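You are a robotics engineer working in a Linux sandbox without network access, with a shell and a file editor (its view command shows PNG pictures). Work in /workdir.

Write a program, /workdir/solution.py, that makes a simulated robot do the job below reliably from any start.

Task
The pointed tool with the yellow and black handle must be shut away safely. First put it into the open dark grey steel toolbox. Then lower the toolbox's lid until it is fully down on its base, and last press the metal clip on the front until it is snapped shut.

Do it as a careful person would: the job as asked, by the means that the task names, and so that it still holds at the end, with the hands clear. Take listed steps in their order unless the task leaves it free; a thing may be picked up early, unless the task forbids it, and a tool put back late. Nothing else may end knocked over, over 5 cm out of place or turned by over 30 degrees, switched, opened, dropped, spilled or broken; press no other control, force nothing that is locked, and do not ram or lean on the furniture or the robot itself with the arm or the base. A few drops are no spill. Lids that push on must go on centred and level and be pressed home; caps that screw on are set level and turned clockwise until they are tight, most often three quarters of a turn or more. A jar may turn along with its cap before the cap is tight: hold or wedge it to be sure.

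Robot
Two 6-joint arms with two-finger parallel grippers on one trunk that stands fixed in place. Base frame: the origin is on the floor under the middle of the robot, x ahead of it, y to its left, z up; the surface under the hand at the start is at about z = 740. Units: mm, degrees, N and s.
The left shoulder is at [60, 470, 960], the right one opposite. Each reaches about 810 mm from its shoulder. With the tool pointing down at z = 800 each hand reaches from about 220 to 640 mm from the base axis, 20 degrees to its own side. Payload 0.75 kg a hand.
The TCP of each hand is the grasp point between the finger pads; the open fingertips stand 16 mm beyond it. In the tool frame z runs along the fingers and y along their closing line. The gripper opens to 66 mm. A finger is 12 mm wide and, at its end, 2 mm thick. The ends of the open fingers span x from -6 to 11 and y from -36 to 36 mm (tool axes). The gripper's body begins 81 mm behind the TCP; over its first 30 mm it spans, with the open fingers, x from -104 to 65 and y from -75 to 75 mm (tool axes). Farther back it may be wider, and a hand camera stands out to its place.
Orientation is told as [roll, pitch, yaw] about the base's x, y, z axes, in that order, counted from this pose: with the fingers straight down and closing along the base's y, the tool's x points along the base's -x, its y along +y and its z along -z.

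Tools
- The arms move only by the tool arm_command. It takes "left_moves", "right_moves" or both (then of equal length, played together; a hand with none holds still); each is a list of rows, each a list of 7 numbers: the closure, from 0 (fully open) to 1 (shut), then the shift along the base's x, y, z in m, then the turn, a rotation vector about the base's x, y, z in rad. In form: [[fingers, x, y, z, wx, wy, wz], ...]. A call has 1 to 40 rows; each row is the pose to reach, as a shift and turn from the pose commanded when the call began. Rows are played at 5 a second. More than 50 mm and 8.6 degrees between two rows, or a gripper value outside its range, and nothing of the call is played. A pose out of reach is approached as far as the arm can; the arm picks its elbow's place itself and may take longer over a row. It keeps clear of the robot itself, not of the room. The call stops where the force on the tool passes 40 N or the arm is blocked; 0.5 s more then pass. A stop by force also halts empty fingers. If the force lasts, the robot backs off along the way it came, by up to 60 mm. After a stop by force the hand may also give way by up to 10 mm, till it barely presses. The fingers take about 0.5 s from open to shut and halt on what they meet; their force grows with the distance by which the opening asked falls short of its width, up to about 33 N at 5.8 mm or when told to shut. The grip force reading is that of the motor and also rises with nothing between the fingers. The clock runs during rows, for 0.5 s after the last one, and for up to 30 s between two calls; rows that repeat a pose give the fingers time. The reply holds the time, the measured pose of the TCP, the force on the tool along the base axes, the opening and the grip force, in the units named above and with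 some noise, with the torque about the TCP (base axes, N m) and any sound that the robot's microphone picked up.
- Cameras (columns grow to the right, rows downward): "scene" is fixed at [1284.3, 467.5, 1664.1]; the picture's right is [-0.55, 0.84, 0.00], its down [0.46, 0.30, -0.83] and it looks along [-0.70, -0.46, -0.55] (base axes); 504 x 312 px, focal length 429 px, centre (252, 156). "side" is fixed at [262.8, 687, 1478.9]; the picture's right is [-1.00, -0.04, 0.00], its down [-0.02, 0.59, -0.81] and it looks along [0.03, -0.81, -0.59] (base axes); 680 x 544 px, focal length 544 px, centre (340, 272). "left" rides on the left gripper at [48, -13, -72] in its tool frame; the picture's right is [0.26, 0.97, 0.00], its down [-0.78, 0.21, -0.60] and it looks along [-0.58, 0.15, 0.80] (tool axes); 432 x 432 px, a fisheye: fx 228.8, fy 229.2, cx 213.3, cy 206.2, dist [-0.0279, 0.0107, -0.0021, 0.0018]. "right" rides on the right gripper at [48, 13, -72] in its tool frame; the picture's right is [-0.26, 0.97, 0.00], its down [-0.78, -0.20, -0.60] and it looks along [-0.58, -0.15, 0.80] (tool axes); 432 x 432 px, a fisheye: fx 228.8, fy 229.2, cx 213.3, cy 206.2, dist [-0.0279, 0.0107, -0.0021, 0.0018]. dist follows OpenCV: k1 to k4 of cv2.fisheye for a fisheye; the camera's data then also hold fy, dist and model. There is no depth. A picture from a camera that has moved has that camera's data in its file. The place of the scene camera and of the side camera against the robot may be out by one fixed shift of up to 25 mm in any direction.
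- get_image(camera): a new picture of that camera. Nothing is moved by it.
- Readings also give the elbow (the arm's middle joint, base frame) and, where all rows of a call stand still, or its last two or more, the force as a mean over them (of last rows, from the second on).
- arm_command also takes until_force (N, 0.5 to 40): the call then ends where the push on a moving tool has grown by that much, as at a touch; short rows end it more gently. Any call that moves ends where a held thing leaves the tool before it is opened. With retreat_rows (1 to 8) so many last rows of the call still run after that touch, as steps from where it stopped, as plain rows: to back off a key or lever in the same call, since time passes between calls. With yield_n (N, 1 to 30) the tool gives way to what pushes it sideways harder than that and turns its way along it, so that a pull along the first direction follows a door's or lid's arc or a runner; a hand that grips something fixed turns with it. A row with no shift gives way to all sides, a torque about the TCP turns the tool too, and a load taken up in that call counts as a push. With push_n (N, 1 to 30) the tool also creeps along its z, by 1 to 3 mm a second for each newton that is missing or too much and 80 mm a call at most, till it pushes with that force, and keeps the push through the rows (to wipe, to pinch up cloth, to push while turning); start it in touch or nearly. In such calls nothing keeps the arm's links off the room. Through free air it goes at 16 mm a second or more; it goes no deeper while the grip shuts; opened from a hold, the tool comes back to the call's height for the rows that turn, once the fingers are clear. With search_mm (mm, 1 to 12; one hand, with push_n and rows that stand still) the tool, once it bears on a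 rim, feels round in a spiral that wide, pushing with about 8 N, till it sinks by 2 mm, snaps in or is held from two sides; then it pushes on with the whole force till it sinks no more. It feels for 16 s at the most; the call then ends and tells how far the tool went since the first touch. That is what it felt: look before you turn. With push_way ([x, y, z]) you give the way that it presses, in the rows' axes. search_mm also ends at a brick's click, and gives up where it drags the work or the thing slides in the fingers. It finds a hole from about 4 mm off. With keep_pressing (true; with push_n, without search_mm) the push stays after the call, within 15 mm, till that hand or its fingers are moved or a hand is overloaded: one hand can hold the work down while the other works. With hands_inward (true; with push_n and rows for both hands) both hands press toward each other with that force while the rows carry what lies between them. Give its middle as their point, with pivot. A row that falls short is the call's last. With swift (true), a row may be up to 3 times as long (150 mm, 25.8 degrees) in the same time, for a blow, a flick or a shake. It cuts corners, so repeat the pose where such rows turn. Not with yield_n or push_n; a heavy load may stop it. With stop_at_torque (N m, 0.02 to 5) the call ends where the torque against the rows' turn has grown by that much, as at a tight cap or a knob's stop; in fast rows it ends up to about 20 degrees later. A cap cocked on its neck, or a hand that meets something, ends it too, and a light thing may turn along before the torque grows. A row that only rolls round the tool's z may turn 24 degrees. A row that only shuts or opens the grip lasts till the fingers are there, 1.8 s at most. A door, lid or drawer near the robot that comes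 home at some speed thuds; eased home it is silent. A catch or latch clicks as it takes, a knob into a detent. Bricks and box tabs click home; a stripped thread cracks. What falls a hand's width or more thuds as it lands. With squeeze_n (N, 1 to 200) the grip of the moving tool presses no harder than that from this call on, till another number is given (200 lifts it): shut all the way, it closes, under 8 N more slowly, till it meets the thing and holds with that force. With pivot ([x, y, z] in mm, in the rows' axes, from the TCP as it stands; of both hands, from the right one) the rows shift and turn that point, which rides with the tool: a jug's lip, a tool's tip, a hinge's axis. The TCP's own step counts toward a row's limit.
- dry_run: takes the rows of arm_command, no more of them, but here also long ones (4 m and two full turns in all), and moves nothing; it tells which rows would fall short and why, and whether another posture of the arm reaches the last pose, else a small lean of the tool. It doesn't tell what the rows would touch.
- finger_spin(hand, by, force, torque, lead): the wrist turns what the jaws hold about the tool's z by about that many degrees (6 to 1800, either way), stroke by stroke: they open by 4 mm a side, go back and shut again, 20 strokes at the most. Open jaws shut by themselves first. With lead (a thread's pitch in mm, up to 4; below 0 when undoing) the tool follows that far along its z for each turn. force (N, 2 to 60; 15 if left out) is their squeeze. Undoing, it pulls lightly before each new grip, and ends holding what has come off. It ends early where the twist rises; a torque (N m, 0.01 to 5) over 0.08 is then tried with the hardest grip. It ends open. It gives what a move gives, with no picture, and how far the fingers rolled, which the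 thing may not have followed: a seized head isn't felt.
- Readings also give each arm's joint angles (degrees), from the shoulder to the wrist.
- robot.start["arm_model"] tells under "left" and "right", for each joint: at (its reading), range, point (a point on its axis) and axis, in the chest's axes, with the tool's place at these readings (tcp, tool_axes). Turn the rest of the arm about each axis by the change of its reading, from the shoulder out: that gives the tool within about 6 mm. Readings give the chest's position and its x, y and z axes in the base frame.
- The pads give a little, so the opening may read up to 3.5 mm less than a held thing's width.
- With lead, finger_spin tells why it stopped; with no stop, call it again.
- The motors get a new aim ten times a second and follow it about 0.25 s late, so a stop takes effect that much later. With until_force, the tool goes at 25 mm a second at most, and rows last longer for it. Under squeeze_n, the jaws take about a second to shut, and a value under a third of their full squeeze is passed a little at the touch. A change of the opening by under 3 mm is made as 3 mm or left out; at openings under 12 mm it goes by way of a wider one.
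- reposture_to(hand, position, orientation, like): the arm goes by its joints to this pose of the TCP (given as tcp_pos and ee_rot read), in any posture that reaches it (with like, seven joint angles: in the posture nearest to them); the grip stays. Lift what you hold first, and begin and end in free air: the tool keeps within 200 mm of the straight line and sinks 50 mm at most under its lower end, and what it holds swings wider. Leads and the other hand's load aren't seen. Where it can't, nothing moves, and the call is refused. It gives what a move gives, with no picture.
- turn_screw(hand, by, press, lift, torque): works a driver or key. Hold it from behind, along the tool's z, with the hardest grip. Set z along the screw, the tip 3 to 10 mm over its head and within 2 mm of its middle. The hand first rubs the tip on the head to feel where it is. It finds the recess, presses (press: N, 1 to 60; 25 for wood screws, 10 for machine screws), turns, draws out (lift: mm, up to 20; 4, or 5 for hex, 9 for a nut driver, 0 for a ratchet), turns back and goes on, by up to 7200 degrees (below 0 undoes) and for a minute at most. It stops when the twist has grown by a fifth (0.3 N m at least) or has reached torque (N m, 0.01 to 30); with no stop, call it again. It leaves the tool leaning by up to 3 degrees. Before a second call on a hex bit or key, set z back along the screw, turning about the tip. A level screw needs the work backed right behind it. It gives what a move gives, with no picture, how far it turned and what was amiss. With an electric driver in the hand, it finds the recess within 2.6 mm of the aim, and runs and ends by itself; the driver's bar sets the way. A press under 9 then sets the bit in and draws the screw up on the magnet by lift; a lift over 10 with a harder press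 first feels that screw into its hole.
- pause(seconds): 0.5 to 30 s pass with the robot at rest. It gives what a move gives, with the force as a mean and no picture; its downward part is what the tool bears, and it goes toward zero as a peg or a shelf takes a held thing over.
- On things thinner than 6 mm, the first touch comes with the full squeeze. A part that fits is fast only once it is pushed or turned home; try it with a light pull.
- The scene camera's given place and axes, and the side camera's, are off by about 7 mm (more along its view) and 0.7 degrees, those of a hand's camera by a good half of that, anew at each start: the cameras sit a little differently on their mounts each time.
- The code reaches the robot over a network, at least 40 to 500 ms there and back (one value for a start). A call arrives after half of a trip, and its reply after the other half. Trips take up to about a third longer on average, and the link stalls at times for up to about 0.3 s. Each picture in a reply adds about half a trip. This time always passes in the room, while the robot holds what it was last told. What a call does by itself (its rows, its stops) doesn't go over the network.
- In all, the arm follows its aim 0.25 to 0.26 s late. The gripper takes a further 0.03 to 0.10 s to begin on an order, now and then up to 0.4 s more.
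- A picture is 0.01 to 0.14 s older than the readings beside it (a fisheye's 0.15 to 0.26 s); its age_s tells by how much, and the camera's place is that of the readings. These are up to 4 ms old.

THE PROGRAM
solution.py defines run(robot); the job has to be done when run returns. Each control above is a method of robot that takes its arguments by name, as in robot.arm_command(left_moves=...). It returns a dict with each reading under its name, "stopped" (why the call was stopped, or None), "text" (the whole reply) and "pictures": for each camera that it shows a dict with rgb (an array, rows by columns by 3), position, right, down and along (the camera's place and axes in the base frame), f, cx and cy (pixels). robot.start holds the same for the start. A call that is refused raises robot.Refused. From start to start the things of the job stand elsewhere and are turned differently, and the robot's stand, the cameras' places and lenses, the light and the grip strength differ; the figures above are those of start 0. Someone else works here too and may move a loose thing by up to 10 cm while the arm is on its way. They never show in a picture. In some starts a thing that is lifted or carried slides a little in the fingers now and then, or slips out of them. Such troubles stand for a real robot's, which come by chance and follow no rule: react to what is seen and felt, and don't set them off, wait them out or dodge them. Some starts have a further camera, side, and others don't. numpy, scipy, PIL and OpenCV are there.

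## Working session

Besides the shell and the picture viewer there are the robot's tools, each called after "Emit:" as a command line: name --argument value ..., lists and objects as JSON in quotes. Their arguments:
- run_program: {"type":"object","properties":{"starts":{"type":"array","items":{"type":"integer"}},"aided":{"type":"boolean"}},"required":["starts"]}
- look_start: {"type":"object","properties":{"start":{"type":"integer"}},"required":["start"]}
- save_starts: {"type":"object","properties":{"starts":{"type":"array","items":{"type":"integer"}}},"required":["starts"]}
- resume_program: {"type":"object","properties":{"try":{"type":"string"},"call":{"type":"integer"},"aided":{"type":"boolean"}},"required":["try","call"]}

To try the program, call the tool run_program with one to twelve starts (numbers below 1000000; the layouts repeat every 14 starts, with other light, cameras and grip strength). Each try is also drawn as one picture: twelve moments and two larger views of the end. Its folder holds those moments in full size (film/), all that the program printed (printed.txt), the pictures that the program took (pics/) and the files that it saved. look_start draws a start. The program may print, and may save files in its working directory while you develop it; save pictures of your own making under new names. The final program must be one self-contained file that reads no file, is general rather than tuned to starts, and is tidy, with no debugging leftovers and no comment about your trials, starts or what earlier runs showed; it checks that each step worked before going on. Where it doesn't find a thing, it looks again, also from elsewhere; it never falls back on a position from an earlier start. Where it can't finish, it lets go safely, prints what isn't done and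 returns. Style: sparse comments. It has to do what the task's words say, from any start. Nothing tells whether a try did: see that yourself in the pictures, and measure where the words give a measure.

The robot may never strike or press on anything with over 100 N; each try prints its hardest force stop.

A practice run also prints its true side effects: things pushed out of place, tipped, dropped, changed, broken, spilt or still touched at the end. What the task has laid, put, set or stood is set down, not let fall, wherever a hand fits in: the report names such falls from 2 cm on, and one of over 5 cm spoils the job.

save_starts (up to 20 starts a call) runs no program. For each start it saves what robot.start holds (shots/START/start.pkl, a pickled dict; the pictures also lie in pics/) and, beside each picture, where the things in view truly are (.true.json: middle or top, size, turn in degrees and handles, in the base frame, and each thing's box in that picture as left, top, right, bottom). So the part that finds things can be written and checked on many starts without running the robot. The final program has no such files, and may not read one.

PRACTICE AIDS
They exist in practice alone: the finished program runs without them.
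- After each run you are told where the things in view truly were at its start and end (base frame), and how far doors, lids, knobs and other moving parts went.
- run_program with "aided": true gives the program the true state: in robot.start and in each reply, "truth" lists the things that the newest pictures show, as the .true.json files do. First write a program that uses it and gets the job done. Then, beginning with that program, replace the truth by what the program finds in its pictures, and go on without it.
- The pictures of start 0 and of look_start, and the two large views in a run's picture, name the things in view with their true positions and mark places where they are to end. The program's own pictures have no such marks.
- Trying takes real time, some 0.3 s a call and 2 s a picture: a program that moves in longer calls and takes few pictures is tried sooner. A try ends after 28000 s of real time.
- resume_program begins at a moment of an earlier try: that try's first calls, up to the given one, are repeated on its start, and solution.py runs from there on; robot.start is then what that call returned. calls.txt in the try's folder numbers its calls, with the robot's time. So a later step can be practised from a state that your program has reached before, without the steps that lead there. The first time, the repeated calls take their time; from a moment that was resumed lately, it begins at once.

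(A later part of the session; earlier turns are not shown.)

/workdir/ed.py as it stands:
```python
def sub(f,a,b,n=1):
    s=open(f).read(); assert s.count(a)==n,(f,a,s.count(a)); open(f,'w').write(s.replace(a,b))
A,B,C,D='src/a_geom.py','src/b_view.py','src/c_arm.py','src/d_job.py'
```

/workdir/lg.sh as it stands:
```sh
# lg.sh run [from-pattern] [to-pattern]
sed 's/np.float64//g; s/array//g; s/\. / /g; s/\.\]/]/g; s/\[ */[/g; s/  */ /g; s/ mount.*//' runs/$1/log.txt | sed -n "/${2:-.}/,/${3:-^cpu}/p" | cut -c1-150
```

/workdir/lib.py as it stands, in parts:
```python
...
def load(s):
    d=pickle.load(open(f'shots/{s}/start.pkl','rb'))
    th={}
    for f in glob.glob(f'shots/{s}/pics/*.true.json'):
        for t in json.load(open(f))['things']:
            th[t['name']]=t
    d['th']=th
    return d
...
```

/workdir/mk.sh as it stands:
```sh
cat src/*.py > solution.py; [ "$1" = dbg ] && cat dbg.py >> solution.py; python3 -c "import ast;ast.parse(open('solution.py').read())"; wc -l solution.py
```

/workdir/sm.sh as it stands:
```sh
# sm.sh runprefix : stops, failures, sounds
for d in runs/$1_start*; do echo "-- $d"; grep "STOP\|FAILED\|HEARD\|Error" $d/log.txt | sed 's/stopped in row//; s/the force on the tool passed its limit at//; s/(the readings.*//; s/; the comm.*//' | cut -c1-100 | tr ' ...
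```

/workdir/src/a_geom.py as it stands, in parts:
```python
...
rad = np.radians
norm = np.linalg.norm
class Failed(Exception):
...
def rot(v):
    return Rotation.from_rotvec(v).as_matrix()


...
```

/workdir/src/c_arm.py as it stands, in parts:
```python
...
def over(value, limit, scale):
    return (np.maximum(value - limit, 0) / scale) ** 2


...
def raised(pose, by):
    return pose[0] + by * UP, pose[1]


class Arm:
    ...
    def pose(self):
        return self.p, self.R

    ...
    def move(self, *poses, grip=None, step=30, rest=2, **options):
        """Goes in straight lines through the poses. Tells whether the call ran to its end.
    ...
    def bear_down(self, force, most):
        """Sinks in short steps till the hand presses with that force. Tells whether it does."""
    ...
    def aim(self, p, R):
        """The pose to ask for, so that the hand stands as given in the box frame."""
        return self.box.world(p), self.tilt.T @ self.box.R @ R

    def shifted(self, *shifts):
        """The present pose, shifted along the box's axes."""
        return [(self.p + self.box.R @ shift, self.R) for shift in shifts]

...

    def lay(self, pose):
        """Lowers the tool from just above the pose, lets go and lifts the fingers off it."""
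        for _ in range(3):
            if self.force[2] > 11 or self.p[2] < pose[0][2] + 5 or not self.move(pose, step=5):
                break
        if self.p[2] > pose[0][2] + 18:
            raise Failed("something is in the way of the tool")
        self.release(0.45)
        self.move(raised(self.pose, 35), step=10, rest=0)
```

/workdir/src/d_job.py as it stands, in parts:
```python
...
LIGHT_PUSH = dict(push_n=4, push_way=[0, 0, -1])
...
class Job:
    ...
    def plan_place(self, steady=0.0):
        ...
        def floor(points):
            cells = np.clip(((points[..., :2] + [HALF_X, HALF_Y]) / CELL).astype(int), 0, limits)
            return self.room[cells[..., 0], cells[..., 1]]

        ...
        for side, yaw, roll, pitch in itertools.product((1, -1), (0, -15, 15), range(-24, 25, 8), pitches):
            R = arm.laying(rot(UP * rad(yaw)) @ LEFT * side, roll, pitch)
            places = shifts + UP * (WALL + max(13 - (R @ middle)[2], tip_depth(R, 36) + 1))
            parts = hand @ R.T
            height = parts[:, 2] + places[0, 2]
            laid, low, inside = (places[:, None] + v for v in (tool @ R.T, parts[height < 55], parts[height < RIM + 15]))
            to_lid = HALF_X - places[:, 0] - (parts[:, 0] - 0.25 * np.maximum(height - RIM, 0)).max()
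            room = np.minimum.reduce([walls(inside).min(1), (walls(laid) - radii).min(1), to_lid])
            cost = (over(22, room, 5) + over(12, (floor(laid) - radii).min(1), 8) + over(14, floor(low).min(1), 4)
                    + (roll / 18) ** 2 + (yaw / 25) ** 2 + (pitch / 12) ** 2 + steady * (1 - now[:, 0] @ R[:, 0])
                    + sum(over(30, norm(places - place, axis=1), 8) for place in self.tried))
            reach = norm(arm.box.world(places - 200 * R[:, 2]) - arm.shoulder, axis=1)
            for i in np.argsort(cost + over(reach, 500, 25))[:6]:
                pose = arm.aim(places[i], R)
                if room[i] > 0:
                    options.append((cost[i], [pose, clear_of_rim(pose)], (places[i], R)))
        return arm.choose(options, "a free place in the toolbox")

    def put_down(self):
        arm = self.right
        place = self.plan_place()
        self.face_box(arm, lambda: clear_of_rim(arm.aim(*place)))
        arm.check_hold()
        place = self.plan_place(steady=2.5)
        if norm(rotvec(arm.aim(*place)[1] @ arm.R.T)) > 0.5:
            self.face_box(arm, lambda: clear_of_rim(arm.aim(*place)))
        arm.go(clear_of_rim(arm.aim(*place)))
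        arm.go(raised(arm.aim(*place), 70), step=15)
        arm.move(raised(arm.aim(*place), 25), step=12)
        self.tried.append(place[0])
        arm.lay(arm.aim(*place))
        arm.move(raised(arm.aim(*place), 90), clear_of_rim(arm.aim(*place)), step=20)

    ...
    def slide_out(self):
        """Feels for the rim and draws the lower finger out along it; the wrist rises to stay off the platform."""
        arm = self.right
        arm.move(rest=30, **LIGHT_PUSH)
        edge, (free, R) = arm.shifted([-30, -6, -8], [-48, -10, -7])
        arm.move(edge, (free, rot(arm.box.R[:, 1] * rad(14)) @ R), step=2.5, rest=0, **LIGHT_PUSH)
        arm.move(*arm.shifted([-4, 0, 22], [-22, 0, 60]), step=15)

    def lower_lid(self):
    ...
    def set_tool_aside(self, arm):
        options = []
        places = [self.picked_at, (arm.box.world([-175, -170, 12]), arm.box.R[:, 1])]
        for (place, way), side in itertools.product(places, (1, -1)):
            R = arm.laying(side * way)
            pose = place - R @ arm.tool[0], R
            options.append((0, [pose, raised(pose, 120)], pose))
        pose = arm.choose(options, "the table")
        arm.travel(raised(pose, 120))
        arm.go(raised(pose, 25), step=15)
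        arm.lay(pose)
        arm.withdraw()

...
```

View /workdir/v/a.png

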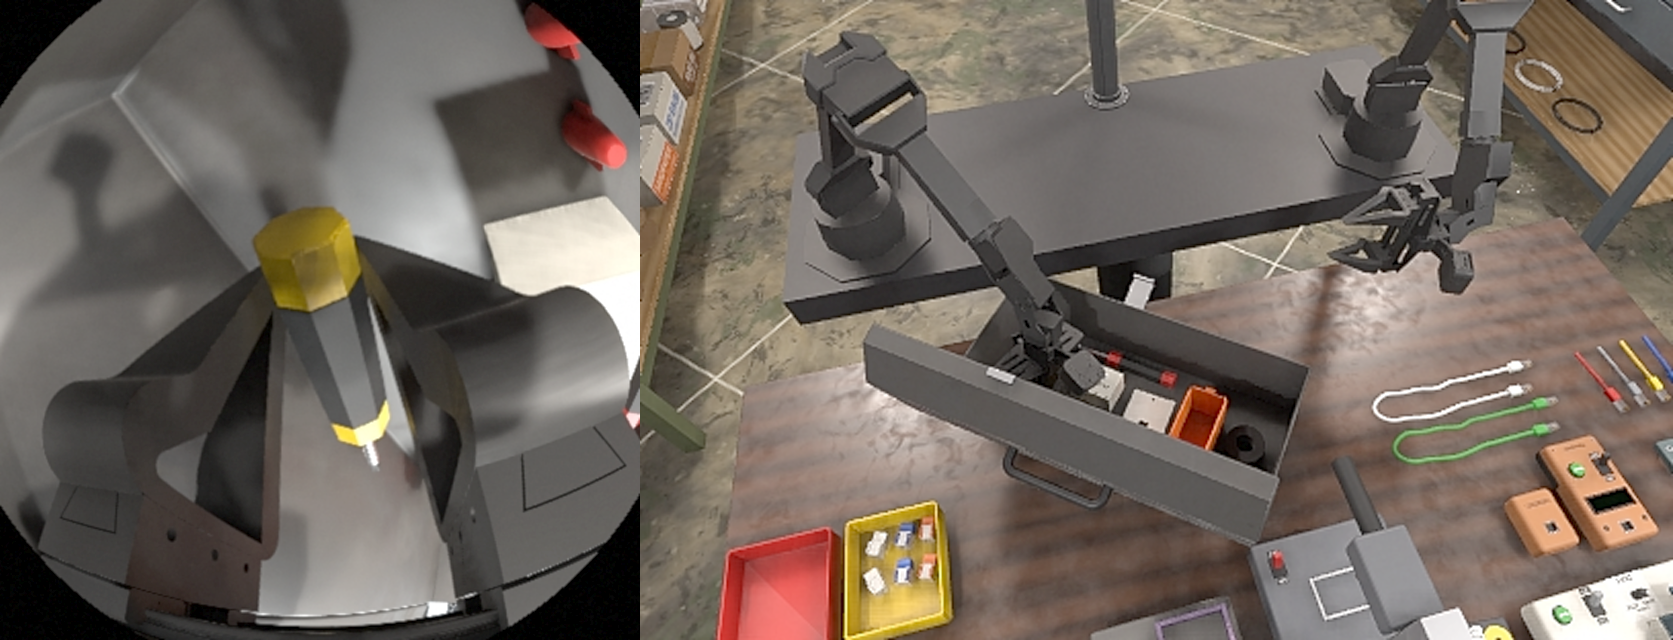

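```bash
cd /workdir && for d in runs/017_start* runs/020_start* runs/022_start* runs/026_start*; do b=$(basename $d); sh lg.sh $b | grep -B12 "== put_down" | sed 's/ oF[^ ]* [^ ]* [^ ]*//; s/ st[0-9]* q\[.*//' > /tmp/o.txt; pl=$(sh lg.sh $b | grep PLACE | tail -1 | cut -c8-); bx=$(sh lg.sh $b | sed -n '1,/== put_down/p' | grep "BOX.*right" | tail -1 | sed 's/.*right //; s/ yaw.*//'); echo "$b $bx $pl | $(tail -5 /tmp/o.txt | head -2 | sed 's/^ [0-9]* r t[0-9]* //; s/gap//' | tr '\n' '|' | sed 's/|p[^e]*err[^]]*]/ >/')" | sed 's/\.[0-9]//g'; done
```

```text
017_start30 [454 -115 742] [35 -140 27] z [27 3 -96] x [0 -100 -3 ] | p[394 -243 773] err[1 2 3] 21 F[2 4 9] > 36 F[0 0 4]|
017_start31 [475 -103 747] [45 -120 27] z [39 10 -91] x [25 -96 -0] | p[439 -226 774] err[-0 -0 -1] 21 F[-0 2 5] > 36 F[2 -1 8]|
017_start32 [458 -108 741] [35 -140 26] z [27 1 -96] x [0 -100 -1] | p[478 -250 772] err[1 1 4] 21 F[2 2 9] > 36 F[-1 1 4]|
017_start33 [481 -94 739] [35 -140 26] z [27 5 -96 ] x [1 -99 -5] | p[431 -230 766] err[1 -1 0] 21 F[1 3 6] > 36 F[1 3 5]|
017_start34 [486 -36 740] [35 -140 26] z [27 -3 -96] x [-1 -99 3] | p[436 -172 768] err[2 -0 2] 21 F[1 -2 10] > 35 F[2 4 10]|
017_start35 [538 -89 743] [35 -140 26] z [27 -4 -96 ] x [-1 -99 3] | p[487 -224 770] err[1 -0 1] 21 F[-1 -1 7] > 36 F[-2 -6 -0]|
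020_start36 [485 -40 740] [35 -140 26] z [27 6 -96 ] x [1 -99 -5] | p[434 -177 766] err[1 -1 -1] 21 F[-1 -3 5] > 36 F[1 2 1]|
020_start37 [490 -138 746] [50 -140 28] z [40 4 -91] x [1 -99 -4 ] | p[453 -283 773] err[1 -0 -1] 21 F[0 4 5] > 36 F[-1 -1 6]|
020_start38 [534 -53 735] [35 -140 26] z [27 4 -96 ] x [1 -99 -4] | p[484 -186 762] err[-1 2 1] 22 F[1 3 8] > 36 F[0 4 9]|
020_start39 [527 -87 741] [35 -140 26] z [27 -4 -96] x [-25 -96 -2] | p[474 -222 767] err[-1 -2 -1] 21 F[-3 -6 6] > 36 F[-4 -13 4]|
020_start40 [532 -133 740] [35 -140 26] z [27 -4 -96 ] x [-1 -99 4] | p[481 -268 768] err[0 -0 1] 22 F[-0 1 8] > 36 F[1 3 6]|
020_start41 [455 -101 744] [35 -140 26] z [27 -1 -96] x [-0 -100 1] | p[440 -244 769] err[-2 0 -1] 21 F[1 3 4] > 36 F[-1 0 4]|
020_start42 [485 -137 740] [35 -140 26] z [27 4 -96 ] x [1 -99 -4] | p[434 -270 766] err[-0 1 -0] 21 F[1 4 5] > 36 F[0 -3 0]|
020_start43 [478 -136 740] [35 -140 26] z [27 0 -96] x [0 -100 -0] | p[430 -272 767] err[2 0 1] 21 F[0 2 7] > 36 F[0 1 6]|
022_start39 [531 -88 740] [35 -140 26] z [27 -5 -96] x [-25 -96 -2] | p[481 -225 769] err[2 -1 3] 21 F[-0 -4 8] > 36 F[1 -1 7]|
022_start43 [478 -137 740] [30 -140 26] z [27 1 -96] x [0 -100 -1] | p[425 -270 766] err[1 0 0] 21 F[-2 -2 7] > 36 F[-2 -4 4]|
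022_start44 [453 -112 743] [30 -140 26] z [27 4 -96 ] x [1 -99 -4 ] | p[389 -240 770] err[1 0 -0] 21 F[1 4 6] > 36 F[-1 -0 1]|
022_start45 [473 -106 745] [40 -150 26] z [27 -1 -96] x [-0 -100 1] | p[421 -246 786] err[3 7 14] 21 F[-1 -2 21] > 36 F[-1 -2 21]|
022_start46 [461 -111 740] [20 -140 23] z [13 2 -99 ] x [0 -100 -2] | p[467 -252 766] err[1 1 2] 21 F[1 -1 8] > 36 F[4 1 5]|
022_start47 [481 -92 740] [30 -120 26] z [26 9 -96] x [26 -96 -2] | p[440 -208 770] err[2 1 4] 23 F[2 1 12] > 36 F[1 -3 10]|
022_start48 [488 -36 744] [35 -140 26] z [27 -1 -96] x [-0 -100 1] | p[438 -173 771] err[1 -2 1] 21 F[2 1 5] > 36 F[0 -0 5]|
022_start49 [538 -88 742] [35 -140 26] z [27 4 -96 ] x [1 -99 -4] | p[488 -223 773] err[1 1 4] 21 F[1 4 8] > 36 F[0 0 -0]|
026_start50 [486 -41 743] [35 -140 26] z [27 2 -96] x [0 -100 -1] | p[437 -174 770] err[-0 2 1] 21 F[0 -0 7] > 36 F[-0 -6 -0]|
026_start51 [490 -139 741] [35 -140 26] z [27 -2 -96] x [-0 -100 2] | p[440 -273 768] err[0 1 1] 21 F[0 -3 6] > 36 F[-1 -2 5]|
026_start52 [534 -40 739] [35 -140 26] z [27 3 -96] x [0 -99 -3] | p[481 -177 763] err[-0 -3 -2] 21 F[-3 -9 5] > 36 F[-3 -3 6]|
026_start53 [530 -87 741] [30 -140 26] z [27 -4 -96] x [-25 -96 -2] | p[474 -220 765] err[-0 -2 -1] 21 F[1 1 5] > 36 F[-0 -2 5]|
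026_start54 [537 -132 743] [35 -140 26] z [27 -2 -96 ] x [-24 -96 -4] | p[486 -269 767] err[1 -1 -2] 21 F[2 5 4] > 36 F[-2 -4 4]|
026_start55 [457 -103 742] [35 -140 26] z [27 4 -96 ] x [1 -99 -4] | p[450 -246 773] err[2 1 4] 21 F[0 0 11] > 36 F[1 1 6]|
026_start56 [485 -138 740] [40 -140 26] z [27 3 -96] x [1 -99 -3] | p[438 -276 766] err[1 0 0] 21 F[3 4 5] > 36 F[-2 -4 -1]|
026_start57 [483 -138 739] [50 -140 28] z [40 4 -91] x [1 -99 -4] | p[441 -281 768] err[-0 -0 0] 21 F[-2 -3 5] > 36 F[0 -1 6]|
026_start58 [455 -112 743] [35 -140 26] z [27 4 -96 ] x [1 -99 -4] | p[394 -241 771] err[0 1 2] 21 F[-0 1 8] > 36 F[-0 1 -1]|
026_start59 [478 -108 747] [35 -140 26] z [28 -1 -96 ] x [-24 -96 -5] | p[427 -238 787] err[3 5 13] 22 F[-5 -13 23] > 37 F[-6 -15 22]|
026_start60 [463 -108 740] [35 -140 26] z [28 -1 -96 ] x [-24 -96 -5] | p[482 -252 768] err[2 -1 2] 21 F[2 1 8] > 36 F[-6 -4 5]|
026_start61 [483 -91 739] [30 -140 28] z [27 2 -96] x [0 -100 -2 ] | p[430 -222 771] err[2 2 4] 21 F[2 2 7] > 36 F[1 2 4]|
```

```bash
cd /workdir && for d in runs/022_start* runs/026_start*; do b=$(basename $d); echo "$b $(sh lg.sh $b '== stow_tool' '== lower_lid' | grep -v 'BOX\|LID\|SEARCH\|==' | sed 's/HEARD.*/THUD/' | tail -6 | head -5 | sed 's/ oF.*//; s/^ [0-9]* r t[0-9]* p\[[0-9]* [-0-9]* / /; s/\] err/ /; s/gap//' | tr '\n' '|')"; done
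```

```text
022_start39  948 [3 -4 -4] 66 F[4 -15 -1]| 910 [0 0 0] 65 F[-2 -9 10]| THUD| 898 [4 -0 -4] 66 F[6 -12 6]| 945 [-1 0 -14] 66 F[1 0 -9]|
022_start43  950 [2 -4 -2] 66 F[5 -12 -0]| 914 [0 0 0] 65 F[1 -10 8]| THUD| 895 [8 1 -11] 66 F[5 -8 6]| 945 [1 0 -10] 66 F[2 -1 -9]|
022_start44  981 [1 -0 -2] 66 F[1 3 1]| 949 [3 -4 -3] 66 F[9 -13 -0]| 923 [0 0 0] 64 F[2 -10 12]| 904 [3 2 -11] 66 F[10 -10 5]| 951 [-0 -1 -13] 66 F[2 -0 -10]|
022_start45  948 [4 -4 -4] 66 F[8 -13 -0]| 931 [0 0 0] 65 F[3 -12 10]| THUD| 919 [2 1 -4] 66 F[9 -10 5]| 965 [-1 1 -14] 66 F[3 -0 -8]|
022_start46  952 [3 -4 -0] 66 F[2 -2 3]| 926 [0 0 0] 64 F[-10 -6 15]| 896 [3 2 -22] 66 F[2 4 4]| STOP 96 stopped in row 4 (right hand): the force on the tool passed its limit at 40 N (the readings are from after the stop) (hand on the | 902 [20 -5 -54] 66 F[-6 -8 13]|
022_start47  948 [2 -3 -4] 66 F[5 -14 0]| 908 [0 0 0] 65 F[-0 -9 9]| THUD| 896 [3 1 -4] 66 F[6 -10 4]| 944 [0 -1 -12] 66 F[2 -0 -8]|
022_start48  951 [-0 -1 -1] 66 F[9 -18 -2]| 926 [0 0 0] 65 F[5 -17 10]| 907 [3 2 -11] 66 F[10 -13 5]| 951 [0 1 -16] 66 F[0 1 -8]| 1146 [-3 6 10] 66 F[3 15 11]|
022_start49  948 [3 -6 -5] 66 F[5 -16 0]| 950 [0 -1 -2] 66 F[6 -18 -2]| 921 [0 0 0] 65 F[-1 -15 10]| 900 [4 1 -13] 66 F[7 -14 5]| 947 [0 -1 -13] 66 F[2 -4 -7]|
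026_start50  924 [0 0 0] 65 F[2 -12 10]| 918 [20 5 0] 63 F[14 2 10]| THUD| 954 [-18 -4 -23] 66 F[1 -2 -8]| 1148 [-1 5 11] 66 F[3 13 10]|
026_start51  948 [2 -5 -4] 66 F[7 -13 -1]| 927 [0 0 0] 65 F[1 -10 11]| 921 [13 4 1] 66 F[12 3 9]| THUD| 963 [-12 -3 -18] 66 F[2 -1 -9]|
026_start52  981 [0 -1 -2] 66 F[1 -1 1]| 948 [3 -4 -5] 66 F[6 -16 -0]| 912 [0 0 0] 65 F[2 -17 10]| 877 [3 -0 -28] 66 F[-4 13 -8]| 935 [-1 0 -2] 66 F[2 -1 -8]|
026_start53  948 [3 -5 -4] 66 F[5 -16 -1]| 911 [0 0 0] 65 F[-1 -10 10]| 903 [17 6 -1] 64 F[12 12 9]| 941 [-14 -5 -22] 66 F[1 -1 -8]| 1146 [-1 1 10] 66 F[-3 -3 -2]|
026_start54  980 [-0 -0 -3] 66 F[-0 -0 2]| 949 [3 -6 -4] 66 F[3 -15 -0]| 920 [0 0 0] 65 F[-1 -15 11]| 906 [13 5 -6] 63 F[10 8 11]| 946 [-11 -3 -21] 66 F[2 -0 -9]|
026_start55  950 [1 -5 -2] 66 F[4 -11 1]| 925 [0 0 0] 65 F[-2 -10 10]| 919 [11 4 2] 62 F[15 4 13]| THUD| 961 [-10 -2 -18] 66 F[2 2 -9]|
026_start56  950 [2 -6 -2] 66 F[6 -15 1]| 916 [0 0 0] 65 F[2 -12 10]| 889 [2 0 -20] 66 F[-2 6 -8]| 946 [-0 -1 -3] 66 F[2 -2 -10]| 1157 [-4 3 9] 66 F[-8 -12 -11]|
026_start57  949 [3 -5 -3] 66 F[6 -12 0]| 914 [0 0 0] 65 F[-1 -9 11]| 904 [14 4 -3] 63 F[11 11 11]| THUD| 948 [-11 -3 -15] 66 F[2 0 -9]|
026_start58  948 [4 -4 -4] 66 F[10 -12 -1]| 923 [0 0 0] 65 F[2 -11 11]| 915 [17 7 -1] 63 F[17 2 10]| THUD| 955 [-15 -4 -20] 66 F[2 -1 -9]|
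026_start59  948 [2 -5 -4] 66 F[8 -11 -1]| 932 [0 0 0] 64 F[2 -10 10]| THUD| 904 [3 -1 -21] 66 F[-0 3 -7]| 962 [-1 2 -2] 66 F[2 -1 -7]|
026_start60  993 [-3 -0 10] 66 F[2 1 4]| 950 [0 -3 -2] 66 F[-1 -4 4]| 924 [0 0 0] 65 F[-6 -3 10]| 893 [2 -0 -25] 66 F[2 9 -12]| 950 [-1 -2 -3] 66 F[1 -2 -10]|
026_start61  950 [4 -3 -3] 66 F[6 -14 -2]| 909 [0 0 0] 65 F[-0 -10 9]| 903 [18 6 1] 63 F[11 12 10]| THUD| 942 [-14 -7 -21] 66 F[-1 4 -8]|
```

```bash
cd /workdir && python3 - <<'E'
from ed import *
sub(D,'''        """Feels for the rim and draws the lower finger out along it; the wrist rises to stay off the platform."""
        arm = self.right
        arm.move(rest=30, **LIGHT_PUSH)
        edge, (free, R) = arm.shifted([-30, -6, -8], [-48, -10, -7])
        arm.move(edge, (free, rot(arm.box.R[:, 1] * rad(14)) @ R), step=2.5, rest=0, **LIGHT_PUSH)
        arm.move(*arm.shifted([-4, 0, 22], [-22, 0, 60]), step=15)
''','''        """Feels for the rim, draws the lower finger out along it, and rises before backing over the platform."""
        arm = self.right
        arm.move(rest=30, **LIGHT_PUSH)
        on_rim = arm.p[2]
        arm.move(*arm.shifted([-30, -6, -8], [-56, -10, -8]), step=2.5, rest=0, **LIGHT_PUSH)
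        sunk = on_rim - arm.p[2]
        arm.move(*arm.shifted([-3, 0, sunk], [-25, 0, sunk + 50]), step=10)
''')
sub(C,'''    def lay(self, pose):
        """Lowers the tool from just above the pose, lets go and lifts the fingers off it."""
        for _ in range(3):
            if self.force[2] > 11 or self.p[2] < pose[0][2] + 5 or not self.move(pose, step=5):
                break
        if self.p[2] > pose[0][2] + 18:
            raise Failed("something is in the way of the tool")
''','''    def lay(self, pose, slack):
        """Lowers the tool from just above the pose till it bears, lets go and lifts the fingers off it."""
        if self.move(raised(pose, 4), step=5):
            self.bear_down(11, self.p[2] - pose[0][2] + 8)
        if self.p[2] > pose[0][2] + slack:
            raise Failed("something is in the way of the tool")
''')
sub(D,'''        arm.lay(arm.aim(*place))
''','''        arm.lay(arm.aim(*place), slack=5 + 4 * len(self.tried))
''')
sub(D,'''        arm.lay(pose)
''','''        arm.lay(pose, slack=25)
''')
sub(D,'''            cost = (over(22, room, 5) + over(12, (floor(laid) - radii).min(1), 8) + over(14, floor(low).min(1), 4)
                    + (roll / 18) ** 2 + (yaw / 25) ** 2 + (pitch / 12) ** 2 + steady * (1 - now[:, 0] @ R[:, 0])
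                    + sum(over(30, norm(places - place, axis=1), 8) for place in self.tried))
''','''            cost = (over(32 if self.tried else 24, room, 5) + over(12, (floor(laid) - radii).min(1), 8)
                    + over(14, floor(low).min(1), 4) + steady * (1 - now[:, 0] @ R[:, 0])
                    + (roll / 18) ** 2 + (yaw / 25) ** 2 + (pitch / 12) ** 2
                    + sum(over(20, norm(places - place, axis=1), 8) for place in self.tried))
''')
E
sh mk.sh dbg
```

```text
1443 solution.py
```

Emit:
run_program --starts '[59,45,46,73,87,74]'

```text
start 59: the program ran to its end; ended at 270 s after 128 calls; force stops 0; side effects: none; picture: runs/028_start59/film.png
truly, at the start (base frame, mm): punch-down tool middle [467.0, 195.0, 752.0], turned 4.0 degrees; steel toolbox middle [461.0, -104.0, 807.0], turned -127.0 degrees; steel toolbox lid middle [588.0, -200.0, 970.0], turned to 105.0 degrees (shut 0.0, open 105.0); toolbox latch middle [299.0, -63.0, 809.0], turned to 70.0 degrees (shut 0.0, open 70.0); wire nut middle [328.0, -221.0, 755.0], turned -121.0 degrees; wire nut middle [348.0, -193.0, 755.0], turned -126.0 degrees; pull grip box middle [402.0, -154.0, 764.0], turned -129.0 degrees; screwdriver middle [368.0, -105.0, 756.0], turned -128.0 degrees; outlet box middle [523.0, -23.0, 778.0], turned -127.0 degrees; wall plate middle [485.0, -97.0, 747.0], turned -125.0 degrees
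truly, at the end (base frame, mm): punch-down tool middle [448.0, -204.0, 756.0], turned 53.0 degrees; steel toolbox middle [461.0, -104.0, 807.0], turned -127.0 degrees; steel toolbox lid middle [461.0, -104.0, 904.0], turned to -0.0 degrees (shut 0.0, open 105.0); toolbox latch middle [330.0, -86.0, 846.0], turned to 0.0 degrees (shut 0.0, open 70.0); pull grip box middle [402.0, -154.0, 764.0], turned -130.0 degrees; keystone jack middle [566.0, -420.0, 755.0], turned -98.0 degrees; white test lead middle [551.0, 374.0, 743.0]; keystone jack middle [567.0, -451.0, 755.0], turned -107.0 degrees; white lead second plug middle [532.0, 523.0, 746.0], turned 0.0 degrees; keystone jack middle [571.0, -487.0, 755.0], turned -114.0 degrees; white lead first plug middle [572.0, 498.0, 746.0], turned 0.0 degrees; keystone jack middle [618.0, -422.0, 755.0], turned -108.0 degrees; keystone jack middle [616.0, -454.0, 755.0], turned -97.0 degrees; jacks bin middle [615.0, -460.0, 762.0], turned -90.0 degrees
truly, parts that move: steel toolbox lid turns from 0 (shut) to 105 (open) degrees: 105 at the start, -0 to 105 on the way, -0 at the end; toolbox latch turns from 0 (shut) to 70 (open) degrees: 70 at the start, -0 to 70 on the way, 0 at the end; insert press power switch turns from -24 (shut) to 24 (open) degrees: -24 at the start, -24 to -24 on the way, -24 at the end; insert press handle slides from 0 (shut) to 62 (open) mm: -0 at the start, -0 to -0 on the way, -0 at the end

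start 45: the program ran to its end; ended at 306 s after 124 calls; force stops 1, the hardest at 40 N; side effects: none; picture: runs/028_start45/film.png
truly, at the start (base frame, mm): punch-down tool middle [467.0, 195.0, 752.0], turned 4.0 degrees; steel toolbox middle [461.0, -104.0, 807.0], turned -127.0 degrees; steel toolbox lid middle [588.0, -200.0, 970.0], turned to 105.0 degrees (shut 0.0, open 105.0); toolbox latch middle [299.0, -63.0, 809.0], turned to 70.0 degrees (shut 0.0, open 70.0); wire nut middle [328.0, -221.0, 755.0], turned -121.0 degrees; wire nut middle [348.0, -193.0, 755.0], turned -126.0 degrees; pull grip box middle [402.0, -154.0, 764.0], turned -129.0 degrees; screwdriver middle [368.0, -105.0, 756.0], turned -128.0 degrees; wall plate middle [485.0, -97.0, 747.0], turned -125.0 degrees; outlet box middle [523.0, -23.0, 778.0], turned -127.0 degrees
truly, at the end (base frame, mm): punch-down tool middle [442.0, -203.0, 756.0], turned 47.0 degrees; steel toolbox middle [468.0, -107.0, 807.0], turned -132.0 degrees; steel toolbox lid middle [468.0, -107.0, 904.0], turned to -0.0 degrees (shut 0.0, open 105.0); toolbox latch middle [339.0, -77.0, 846.0], turned to 0.0 degrees (shut 0.0, open 70.0); wire nut middle [325.0, -212.0, 755.0], turned -126.0 degrees; pull grip box middle [405.0, -152.0, 764.0], turned -135.0 degrees; white test lead middle [551.0, 374.0, 743.0]; keystone jack middle [566.0, -420.0, 755.0], turned -98.0 degrees; white lead second plug middle [532.0, 523.0, 746.0], turned 0.0 degrees; keystone jack middle [567.0, -451.0, 755.0], turned -107.0 degrees; keystone jack middle [571.0, -487.0, 755.0], turned -114.0 degrees; white lead first plug middle [572.0, 498.0, 746.0], turned 0.0 degrees; keystone jack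 middle [618.0, -422.0, 755.0], turned -108.0 degrees; keystone jack middle [616.0, -454.0, 755.0], turned -97.0 degrees
truly, parts that move: steel toolbox lid turns from 0 (shut) to 105 (open) degrees: 105 at the start, -0 to 105 on the way, -0 at the end; toolbox latch turns from 0 (shut) to 70 (open) degrees: 70 at the start, 0 to 70 on the way, 0 at the end; insert press handle slides from 0 (shut) to 62 (open) mm: -0 at the start, -0 to -0 on the way, -0 at the end

start 46: the program ran to its end; ended at 307 s after 136 calls; force stops 2, the hardest at 46 N; side effects: none; picture: runs/028_start46/film.png
truly, at the start (base frame, mm): punch-down tool middle [408.0, 221.0, 752.0], turned 153.0 degrees; steel toolbox middle [457.0, -105.0, 807.0], turned -97.0 degrees; steel toolbox lid middle [615.0, -124.0, 970.0], turned to 105.0 degrees (shut 0.0, open 105.0); toolbox latch middle [296.0, -152.0, 809.0], turned to 70.0 degrees (shut 0.0, open 70.0); wire nut middle [401.0, -274.0, 755.0], turned -90.0 degrees; wire nut middle [405.0, -240.0, 755.0], turned -96.0 degrees; pull grip box middle [432.0, -178.0, 764.0], turned -99.0 degrees; screwdriver middle [377.0, -153.0, 756.0], turned -98.0 degrees; outlet box middle [469.0, -3.0, 778.0], turned -97.0 degrees; cable tie roll middle [465.0, 70.0, 753.0], turned -98.0 degrees; wall plate middle [474.0, -87.0, 747.0], turned -94.0 degrees
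truly, at the end (base frame, mm): punch-down tool middle [476.0, -197.0, 756.0], turned 81.0 degrees; steel toolbox middle [457.0, -105.0, 807.0], turned -97.0 degrees; steel toolbox lid middle [457.0, -105.0, 904.0], turned to -0.0 degrees (shut 0.0, open 105.0); toolbox latch middle [335.0, -156.0, 846.0], turned to 0.0 degrees (shut 0.0, open 70.0); wire nut middle [402.0, -274.0, 755.0], turned -90.0 degrees; wire nut middle [405.0, -240.0, 755.0], turned -96.0 degrees; pull grip box middle [432.0, -178.0, 764.0], turned -99.0 degrees; keystone jack middle [566.0, -420.0, 755.0], turned -98.0 degrees; keystone jack middle [567.0, -451.0, 755.0], turned -107.0 degrees; keystone jack middle [571.0, -487.0, 755.0], turned -114.0 degrees; screwdriver middle [377.0, -153.0, 756.0], turned -98.0 degrees; keystone jack middle [618.0, -422.0, 755.0], turned -108.0 degrees; keystone jack middle [616.0, -455.0, 755.0], turned -97.0 degrees; jacks bin middle [615.0, -460.0, 762.0], turned -90.0 degrees
truly, parts that move: steel toolbox lid turns from 0 (shut) to 105 (open) degrees: 105 at the start, -0 to 105 on the way, -0 at the end; toolbox latch turns from 0 (shut) to 70 (open) degrees: 70 at the start, -0 to 70 on the way, 0 at the end; white lead second plug latch tab turns from 0 (shut) to 7 (open) degrees: -0 at the start, -0 to -0 on the way, -0 at the end; white lead first plug latch tab turns from 0 (shut) to 7 (open) degrees: -0 at the start, -0 to -0 on the way, -0 at the end; insert press handle slides from 0 (shut) to 62 (open) mm: -0 at the start, -0 to -0 on the way, -0 at the end; cell tester test button slides from 0 (shut) to 3 (open) mm: -0 at the start, -0 to -0 on the way, -0 at the end

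start 73: the program ran to its end; ended at 298 s after 129 calls; force stops 0; side effects: none; picture: runs/028_start73/film.png
truly, at the start (base frame, mm): punch-down tool middle [467.0, 195.0, 752.0], turned 4.0 degrees; steel toolbox middle [461.0, -104.0, 807.0], turned -127.0 degrees; steel toolbox lid middle [588.0, -200.0, 970.0], turned to 105.0 degrees (shut 0.0, open 105.0); toolbox latch middle [299.0, -63.0, 809.0], turned to 70.0 degrees (shut 0.0, open 70.0); wire nut middle [328.0, -221.0, 755.0], turned -121.0 degrees; wire nut middle [348.0, -193.0, 755.0], turned -126.0 degrees; pull grip box middle [402.0, -154.0, 764.0], turned -129.0 degrees; white lead second plug middle [532.0, 523.0, 746.0], turned 0.0 degrees; screwdriver middle [368.0, -105.0, 756.0], turned -128.0 degrees; white lead first plug middle [572.0, 498.0, 746.0], turned 0.0 degrees; white test lead middle [551.0, 374.0, 743.0]; green lead second plug middle [602.0, 523.0, 746.0], turned 0.0 degrees; wall plate middle [485.0, -97.0, 747.0], turned -125.0 degrees
truly, at the end (base frame, mm): steel toolbox middle [452.0, -102.0, 807.0], turned -129.0 degrees; steel toolbox lid middle [452.0, -102.0, 904.0], turned to -0.0 degrees (shut 0.0, open 105.0); toolbox latch middle [322.0, -79.0, 846.0], turned to 0.0 degrees (shut 0.0, open 70.0); keystone jack middle [566.0, -420.0, 755.0], turned -98.0 degrees; white test lead middle [551.0, 374.0, 743.0]; keystone jack middle [567.0, -451.0, 755.0], turned -107.0 degrees; white lead second plug middle [532.0, 523.0, 746.0], turned 0.0 degrees; keystone jack middle [571.0, -487.0, 755.0], turned -114.0 degrees; white lead first plug middle [572.0, 498.0, 746.0], turned 0.0 degrees; keystone jack middle [618.0, -422.0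, 755.0], turned -108.0 degrees; keystone jack middle [616.0, -454.0, 755.0], turned -97.0 degrees; jacks bin middle [615.0, -460.0, 762.0], turned -90.0 degrees
truly, parts that move: steel toolbox lid turns from 0 (shut) to 105 (open) degrees: 105 at the start, -0 to 105 on the way, -0 at the end; toolbox latch turns from 0 (shut) to 70 (open) degrees: 70 at the start, -0 to 70 on the way, 0 at the end; insert press power switch turns from -24 (shut) to 24 (open) degrees: -24 at the start, -24 to -24 on the way, -24 at the end; insert press handle slides from 0 (shut) to 62 (open) mm: -0 at the start, -0 to -0 on the way, -0 at the end

start 87: the program ran to its end; ended at 292 s after 130 calls; force stops 0; side effects: none; picture: runs/028_start87/film.png
truly, at the start (base frame, mm): punch-down tool middle [467.0, 195.0, 752.0], turned 4.0 degrees; steel toolbox middle [461.0, -104.0, 807.0], turned -127.0 degrees; steel toolbox lid middle [588.0, -200.0, 970.0], turned to 105.0 degrees (shut 0.0, open 105.0); toolbox latch middle [299.0, -63.0, 809.0], turned to 70.0 degrees (shut 0.0, open 70.0); wire nut middle [328.0, -221.0, 755.0], turned -121.0 degrees; wire nut middle [348.0, -193.0, 755.0], turned -126.0 degrees; pull grip box middle [402.0, -154.0, 764.0], turned -129.0 degrees; screwdriver middle [368.0, -105.0, 756.0], turned -128.0 degrees; wall plate middle [485.0, -97.0, 747.0], turned -125.0 degrees; outlet box middle [523.0, -23.0, 778.0], turned -127.0 degrees
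truly, at the end (base frame, mm): steel toolbox middle [452.0, -101.0, 807.0], turned -129.0 degrees; steel toolbox lid middle [452.0, -101.0, 904.0], turned to -0.0 degrees (shut 0.0, open 105.0); toolbox latch middle [322.0, -78.0, 846.0], turned to 0.0 degrees (shut 0.0, open 70.0); keystone jack middle [566.0, -420.0, 755.0], turned -98.0 degrees; keystone jack middle [567.0, -451.0, 755.0], turned -107.0 degrees; white test lead middle [551.0, 374.0, 743.0]; white lead second plug middle [532.0, 523.0, 746.0], turned 0.0 degrees; keystone jack middle [571.0, -487.0, 755.0], turned -114.0 degrees; white lead first plug middle [572.0, 498.0, 746.0], turned 0.0 degrees; keystone jack middle [618.0, -422.0, 755.0], turned -108.0 degrees; keystone jack middle [616.0, -454.0, 755.0], turned -97.0 degrees; jacks bin middle [615.0, -460.0, 762.0], turned -90.0 degrees
truly, parts that move: steel toolbox lid turns from 0 (shut) to 105 (open) degrees: 105 at the start, -0 to 105 on the way, -0 at the end; toolbox latch turns from 0 (shut) to 70 (open) degrees: 70 at the start, -0 to 70 on the way, 0 at the end; insert press power switch turns from -24 (shut) to 24 (open) degrees: -24 at the start, -24 to -24 on the way, -24 at the end; insert press handle slides from 0 (shut) to 62 (open) mm: -0 at the start, -0 to -0 on the way, -0 at the end

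start 74: the program ran to its end; ended at 288 s after 138 calls; force stops 0; side effects: none; picture: runs/028_start74/film.png
truly, at the start (base frame, mm): punch-down tool middle [408.0, 221.0, 752.0], turned 153.0 degrees; steel toolbox middle [457.0, -105.0, 807.0], turned -97.0 degrees; steel toolbox lid middle [615.0, -124.0, 970.0], turned to 105.0 degrees (shut 0.0, open 105.0); toolbox latch middle [296.0, -152.0, 809.0], turned to 70.0 degrees (shut 0.0, open 70.0); screwdriver middle [377.0, -153.0, 756.0], turned -98.0 degrees; pull grip box middle [432.0, -178.0, 764.0], turned -99.0 degrees; wire nut middle [405.0, -240.0, 755.0], turned -96.0 degrees; wire nut middle [401.0, -274.0, 755.0], turned -90.0 degrees; outlet box middle [469.0, -3.0, 778.0], turned -97.0 degrees; cable tie roll middle [465.0, 70.0, 753.0], turned -98.0 degrees; wall plate middle [474.0, -87.0, 747.0], turned -94.0 degrees
truly, at the end (base frame, mm): punch-down tool middle [483.0, -200.0, 756.0], turned 82.0 degrees; steel toolbox middle [457.0, -105.0, 807.0], turned -97.0 degrees; steel toolbox lid middle [457.0, -105.0, 904.0], turned to -0.0 degrees (shut 0.0, open 105.0); toolbox latch middle [335.0, -157.0, 846.0], turned to 0.0 degrees (shut 0.0, open 70.0); wire nut middle [402.0, -274.0, 755.0], turned -90.0 degrees; wire nut middle [405.0, -240.0, 755.0], turned -96.0 degrees; pull grip box middle [432.0, -178.0, 764.0], turned -99.0 degrees; keystone jack middle [566.0, -420.0, 755.0], turned -98.0 degrees; keystone jack middle [567.0, -451.0, 755.0], turned -107.0 degrees; white test lead middle [551.0, 374.0, 743.0]; white lead second plug middle [532.0, 523.0, 746.0], turned 0.0 degrees; keystone jack middle [571.0, -487.0, 755.0], turned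 -114.0 degrees; screwdriver middle [377.0, -153.0, 756.0], turned -98.0 degrees; white lead first plug middle [572.0, 498.0, 746.0], turned 0.0 degrees; keystone jack middle [618.0, -422.0, 755.0], turned -108.0 degrees; keystone jack middle [616.0, -455.0, 755.0], turned -97.0 degrees
truly, parts that move: steel toolbox lid turns from 0 (shut) to 105 (open) degrees: 105 at the start, -0 to 105 on the way, -0 at the end; toolbox latch turns from 0 (shut) to 70 (open) degrees: 70 at the start, -0 to 70 on the way, 0 at the end; white lead second plug latch tab turns from 0 (shut) to 7 (open) degrees: -0 at the start, -0 to -0 on the way, -0 at the end; white lead first plug latch tab turns from 0 (shut) to 7 (open) degrees: -0 at the start, -0 to -0 on the way, -0 at the end; insert press power switch turns from -24 (shut) to 24 (open) degrees: -24 at the start, -24 to -24 on the way, -24 at the end; insert press handle slides from 0 (shut) to 62 (open) mm: -0 at the start, -0 to -0 on the way, -0 at the end; cell tester test button slides from 0 (shut) to 3 (open) mm: -0 at the start, -0 to -0 on the way, -0 at the end
```

```bash
cd /workdir; sh sm.sh 028; for d in runs/028_start*; do b=$(basename $d); echo "== $b"; sh lg.sh $b "== hand_over" "== put_down" | sed 's/ oF.*//; s/^ [0-9]* r t[0-9]* //' | grep -v "TOOL\|HELD\|SEARCH" | tail -12 | tr '\n' '|'; echo; done
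```

```text
-- runs/028_start45
 HEARD 78 heard: thud; STOP 116 3 (left hand): 40 N ; HEARD 116 heard: click;
-- runs/028_start46
 STOP 79 3 (right hand): 46 N ; STOP 80 3 (right hand): 40 N ;!!!! FAILED ('the right arm is held up',); HEARD 126 heard: click;
-- runs/028_start59
 HEARD 81 heard: thud; HEARD 118 heard: click;
-- runs/028_start73
 HEARD 79 heard: thud; HEARD 119 heard: click;
-- runs/028_start74
!!!! FAILED ('the tool has moved under the hand',); HEARD 128 heard: click;
-- runs/028_start87
 HEARD 79 heard: thud; HEARD 120 heard: click;
== 028_start45
p[415 -238 842] err[1 -1 -1] gap21 F[-1 -4 2]|p[415 -239 797] err[1 -1 0] gap21 F[0 1 5]|p[415 -238 778] err[0 -1 2] gap21 F[-1 -6 6]|p[415 -238 775] err[0 -0 1] gap21 F[-1 -6 7]|p[415 -236 771] err[-1 2 -0] gap21 F[-1 -5 8]|p[415 -236 769] err[0 -0 1] gap21 F[-2 -3 8]|p[415 -236 765] err[0 -0 -0] gap21 F[-1 -3 7]|p[416 -236 765] err[0 0 3] gap21 F[-3 -6 13]|p[420 -239 767] err[0 0 0] gap35 F[2 -4 15]|p[412 -241 780] err[-5 -6 -22] gap36 F[4 9 -9]|p[398 -214 929] err[-0 2 -3] gap36 F[1 -1 -9]|== put_down None|
== 028_start46
p[467 -251 794] err[0 -0 1] gap21 F[2 4 5]|p[465 -252 772] err[-2 -1 0] gap21 F[-4 -3 8]|p[466 -252 771] err[1 0 2] gap21 F[-3 -1 8]|p[466 -252 768] err[0 -1 1] gap21 F[-4 -4 10]|p[467 -252 766] err[0 -0 -0] gap21 F[-3 -4 9]|p[467 -252 764] err[0 -0 1] gap21 F[-3 -4 9]|p[468 -252 762] err[1 0 0] gap21 F[-0 -1 9]|p[468 -252 762] err[0 0 2] gap21 F[-6 -4 15]|p[472 -252 765] err[0 0 0] gap35 F[0 -1 16]|p[462 -255 774] err[-9 -4 -26] gap36 F[4 3 -9]|p[444 -240 926] err[3 2 -2] gap36 F[-0 -2 -9]|== put_down None|
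== 028_start59
p[418 -237 856] err[-1 1 14] gap21 F[-1 3 5]|p[415 -241 840] err[-1 -4 -3] gap21 F[-3 -13 2]|p[419 -238 842] err[1 1 -0] gap21 F[-3 -14 1]|p[421 -237 801] err[2 3 4] gap21 F[1 4 5]|p[418 -238 776] err[0 -0 -0] gap21 F[1 3 4]|p[417 -239 771] err[0 -0 0] gap21 F[1 1 5]|p[417 -239 766] err[-0 -1 -1] gap21 F[0 1 6]|p[418 -239 765] err[0 0 3] gap21 F[-1 -5 11]|p[421 -242 767] err[0 0 0] gap35 F[4 -4 13]|p[412 -243 780] err[-6 -7 -22] gap36 F[2 1 -10]|p[397 -220 931] err[1 4 -1] gap36 F[1 2 -8]|== put_down None|
== 028_start73
p[405 -214 927] err[0 2 -0] gap22 F[2 18 -2]|p[437 -229 856] err[-3 2 14] gap22 F[-0 4 5]|p[437 -234 840] err[0 -2 -1] gap22 F[-2 -5 3]|p[438 -232 796] err[0 -0 0] gap21 F[-1 1 5]|p[439 -233 776] err[1 -1 0] gap21 F[-1 -3 6]|p[439 -234 770] err[0 -0 -1] gap21 F[-2 -5 5]|p[439 -234 767] err[0 -0 1] gap21 F[-3 -5 7]|p[440 -233 767] err[1 2 3] gap21 F[-3 -7 14]|p[443 -232 769] err[0 0 0] gap33 F[-2 -8 16]|p[436 -234 786] err[-4 -6 -18] gap36 F[2 13 -10]|p[407 -216 924] err[3 1 -4] gap36 F[1 -1 -9]|== put_down None|
== 028_start74
p[452 -239 926] err[1 -0 -1] gap21 F[-3 -3 1]|p[477 -247 840] err[1 4 4] gap21 F[2 3 6]|p[475 -251 836] err[0 -1 -0] gap21 F[2 4 4]|p[476 -252 791] err[1 -2 0] gap21 F[2 2 4]|p[475 -252 769] err[-1 -1 -1] gap21 F[1 -0 4]|p[475 -252 767] err[0 0 2] gap21 F[-0 0 6]|p[476 -252 763] err[1 0 1] gap21 F[-1 -1 7]|p[476 -251 763] err[0 0 3] gap21 F[-5 -3 12]|p[480 -252 765] err[0 0 0] gap35 F[1 -2 11]|p[472 -254 777] err[-9 -3 -23] gap36 F[8 6 -9]|p[453 -241 923] err[2 -1 -4] gap36 F[0 -2 -9]|== put_down None|
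== 028_start87
p[391 -222 933] err[0 -0 -1] gap21 F[-0 -1 -11]|p[397 -222 859] err[-0 3 19] gap21 F[1 2 6]|p[394 -227 838] err[0 -3 -2] gap21 F[-2 -5 3]|p[399 -224 796] err[2 2 2] gap21 F[2 2 6]|p[395 -224 773] err[-1 -0 -0] gap21 F[0 4 5]|p[394 -225 767] err[-0 -1 -2] gap21 F[-1 -2 4]|p[394 -225 763] err[0 0 0] gap21 F[0 -2 6]|p[395 -224 761] err[0 1 3] gap21 F[-1 -2 10]|p[395 -224 760] err[0 0 0] gap36 F[0 -0 5]|p[388 -229 776] err[-2 -9 -18] gap36 F[-0 -2 -10]|p[396 -219 934] err[2 5 -1] gap36 F[1 0 -10]|== put_down None|
```

```bash
cd /workdir && sh lg.sh 028_start46 "== stow_tool" "== lower_lid" | sed 's/ oF[^ ]* [^ ]* [^ ]*//' | cut -c1-200; grep STOP runs/028_start46/log.txt;  python3 - <<'E'
import pickle
st,rec=pickle.load(open('/workdir/runs/028_start46/rec.pkl','rb'))
for n,k,kw,r in rec:
    if n in (79,80): print(n,r['stopped'])
E
for b in 028_start73 028_start87; do sh lg.sh $b '== stow_tool' '== snap_clip' | grep "SEARCH\|==" | tr '\n' '|'; echo;  sh lg.sh $b '== stow_tool' '== lower_lid' | grep -v 'BOX\|LID\|SEARCH\|==' | sed 's/HEARD.*/THUD/' | tail -6 | head -5 | sed 's/ oF.*//'; done
```

```text
== stow_tool None
 62 l t138 p[311 401 1063] err[1 1 3] gap66 F[13 -1 6] st403 q[15 -18 108 1 91 13]
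 63 r t142 p[534 -398 1097] err[-4 1 7] gap66 F[-18 2 -3] st518 q[-15 27 74 74 100 -90]
 SEARCH 0.45 [451.8 -123.4 731.9] -6.2
 BOX 65 right [441 -110 733] yaw -6.1 tilt [1.4 2.3 -2.2] [(105, 0.49)]
 66 r t146 p[596 -390 1071] err[2 -3 -0] gap66 F[-24 2 -3] st560 q[-12 41 56 78 98 -88]
 67 r t148 p[596 -386 1072] err[1 1 -0] gap66 F[-9 -0 -1] st561 q[-12 41 56 78 98 -88]
 BOX 68 right [441 -110 733] yaw -6.1 tilt [1.4 2.3 -2.2] [(105, 0.0)]
 69 r t149 p[596 -386 1072] err[1 1 -0] gap66 F[-11 1 0] st561 q[-12 41 56 78 98 -88]
 70 r t152 p[602 -331 1043] err[5 -7 -5] gap66 F[22 -3 4] st548 q[-6 41 62 79 91 -92]
 71 r t153 p[602 -330 1043] err[5 -7 -6] gap66 F[4 -4 -2] st548 q[-6 41 62 79 91 -92]
 72 r t155 p[599 -322 1046] err[1 1 -3] gap66 F[8 -3 -4] st549 q[-5 41 61 78 91 -91]
 73 r t158 p[498 -300 1067] err[-11 12 8] gap66 F[17 2 5] st470 q[5 8 90 44 69 -102]
 74 r t161 p[430 -306 1039] err[-0 -0 2] gap66 F[12 8 2] st351 q[29 -15 120 -20 34 -51]
 75 r t164 p[365 -297 992] err[-1 1 9] gap66 F[2 -0 4] st238 q[57 -12 145 -95 54 39]
 76 r t168 p[338 -281 951] err[-0 -3 -1] gap66 F[2 -4 3] st220 q[69 7 149 -102 76 64]
 77 r t175 p[336 -278 922] err[0 0 0] gap65 F[-11 -1 4] st220 q[69 15 149 -104 79 72]
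 78 r t180 p[289 -283 892] err[10 1 -22] gap66 F[22 3 14] st210 q[81 24 151 -94 84 84]
 STOP 79 stopped in row 3 (right hand): the force on the tool passed its limit at 46 N (the readings are from after the stop) (hand on the 
 79 r t182 p[290 -284 896] err[26 -2 -76] gap66 F[5 -3 10] st210 q[81 22 151 -93 84 83]
 STOP 80 stopped in row 3 (right hand): the force on the tool passed its limit at 40 N (the readings are from after the stop) (hand on the 
 80 r t183 p[289 -290 904] err[-115 -19 -244] gap66 F[-2 5 4] st218 q[81 21 149 -88 84 80]
!!!! FAILED ('the right arm is held up',)
 81 l t185 p[311 402 1144] err[-1 0 -0] gap66 F[-9 1 -10] st465 q[15 -16 91 1 106 13]
 82 r t187 p[211 -283 907] err[1 -6 -4] gap66 F[4 -5 -6] st226 q[102 21 147 -68 89 78]
 83 l t192 p[312 399 1057] err[2 -1 -3] gap66 F[13 -2 6] st399 q[16 -18 109 0 90 15]
 84 r t199 p[411 -276 1140] err[4 8 -8] gap66 F[14 10 10] st531 q[29 5 69 -0 98 -54]
 85 r t201 p[406 -283 1148] err[1 0 0] gap66 F[14 10 11] st526 q[28 2 71 0 97 -56]
 BOX 86 right [450 -109 735] yaw -6.1 tilt [3.5 0.6 -3.4] [(0, 0.43), (65, 0.3), (85, 0.25), (105, 0.26)]
 LID 0 [0.51, 0.48, 0.37, 0.34, 0.28, 0.24, 0.23, 0.23, 0.25, 0.24, 0.51]
== lower_lid None
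   STOP 79 stopped in row 3 (right hand): the force on the tool passed its limit at 46 N (the readings are from after the stop) (hand on the 
   STOP 80 stopped in row 3 (right hand): the force on the tool passed its limit at 40 N (the readings are from after the stop) (hand on the 
79 stopped in row 3 (right hand): the force on the tool passed its limit at 46 N (the readings are from after the stop) (hand on the robot's body); the commanded pose is now the measured one
80 stopped in row 3 (right hand): the force on the tool passed its limit at 40 N (the readings are from after the stop) (hand on the robot's body); the commanded pose is now the measured one
== stow_tool None| SEARCH 0.45 [463.9 -105.9 745.7] -36.6|== lower_lid None| SEARCH 0.36 [445.9 -107.5 742 ] -39.1| SEARCH 0.39 [446.5 -108.9 741.7] -38.6|== swing_clip None| SEARCH 0.4 [446.5 -109.1 741.9] -38.7|== hold_lid None| SEARCH 0.4 [445.9 -109.4 741.1] -38.9|== snap_clip None|
 76 r t170 p[282 -202 948] err[4 -5 -4] gap66 F[7 -13 1]
 77 r t177 p[281 -200 932] err[0 0 0] gap64 F[3 -11 9]
 78 r t183 p[238 -177 922] err[8 2 -1] gap65 F[17 -10 8]
 THUD
 79 r t185 p[210 -158 966] err[-8 -1 -16] gap66 F[2 -1 -9]
== stow_tool None| SEARCH 0.39 [453.6 -117.4 728.7] -37.2|== lower_lid None| SEARCH 0.4 [439.6 -99.6 743.7] -39.2| SEARCH 0.41 [440.5 -102.9 741.4] -39.2|== swing_clip None| SEARCH 0.41 [441.4 -105.3 739.8] -39.2|== hold_lid None| SEARCH 0.4 [441.9 -104.8 739.9] -38.9|== snap_clip None|
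 76 r t169 p[280 -203 948] err[3 -5 -4] gap66 F[8 -14 -0]
 77 r t176 p[279 -200 931] err[0 0 0] gap65 F[1 -10 10]
 78 r t181 p[235 -177 923] err[7 3 0] gap65 F[10 -9 9]
 THUD
 79 r t184 p[210 -160 966] err[-5 -1 -15] gap66 F[2 -1 -9]
```

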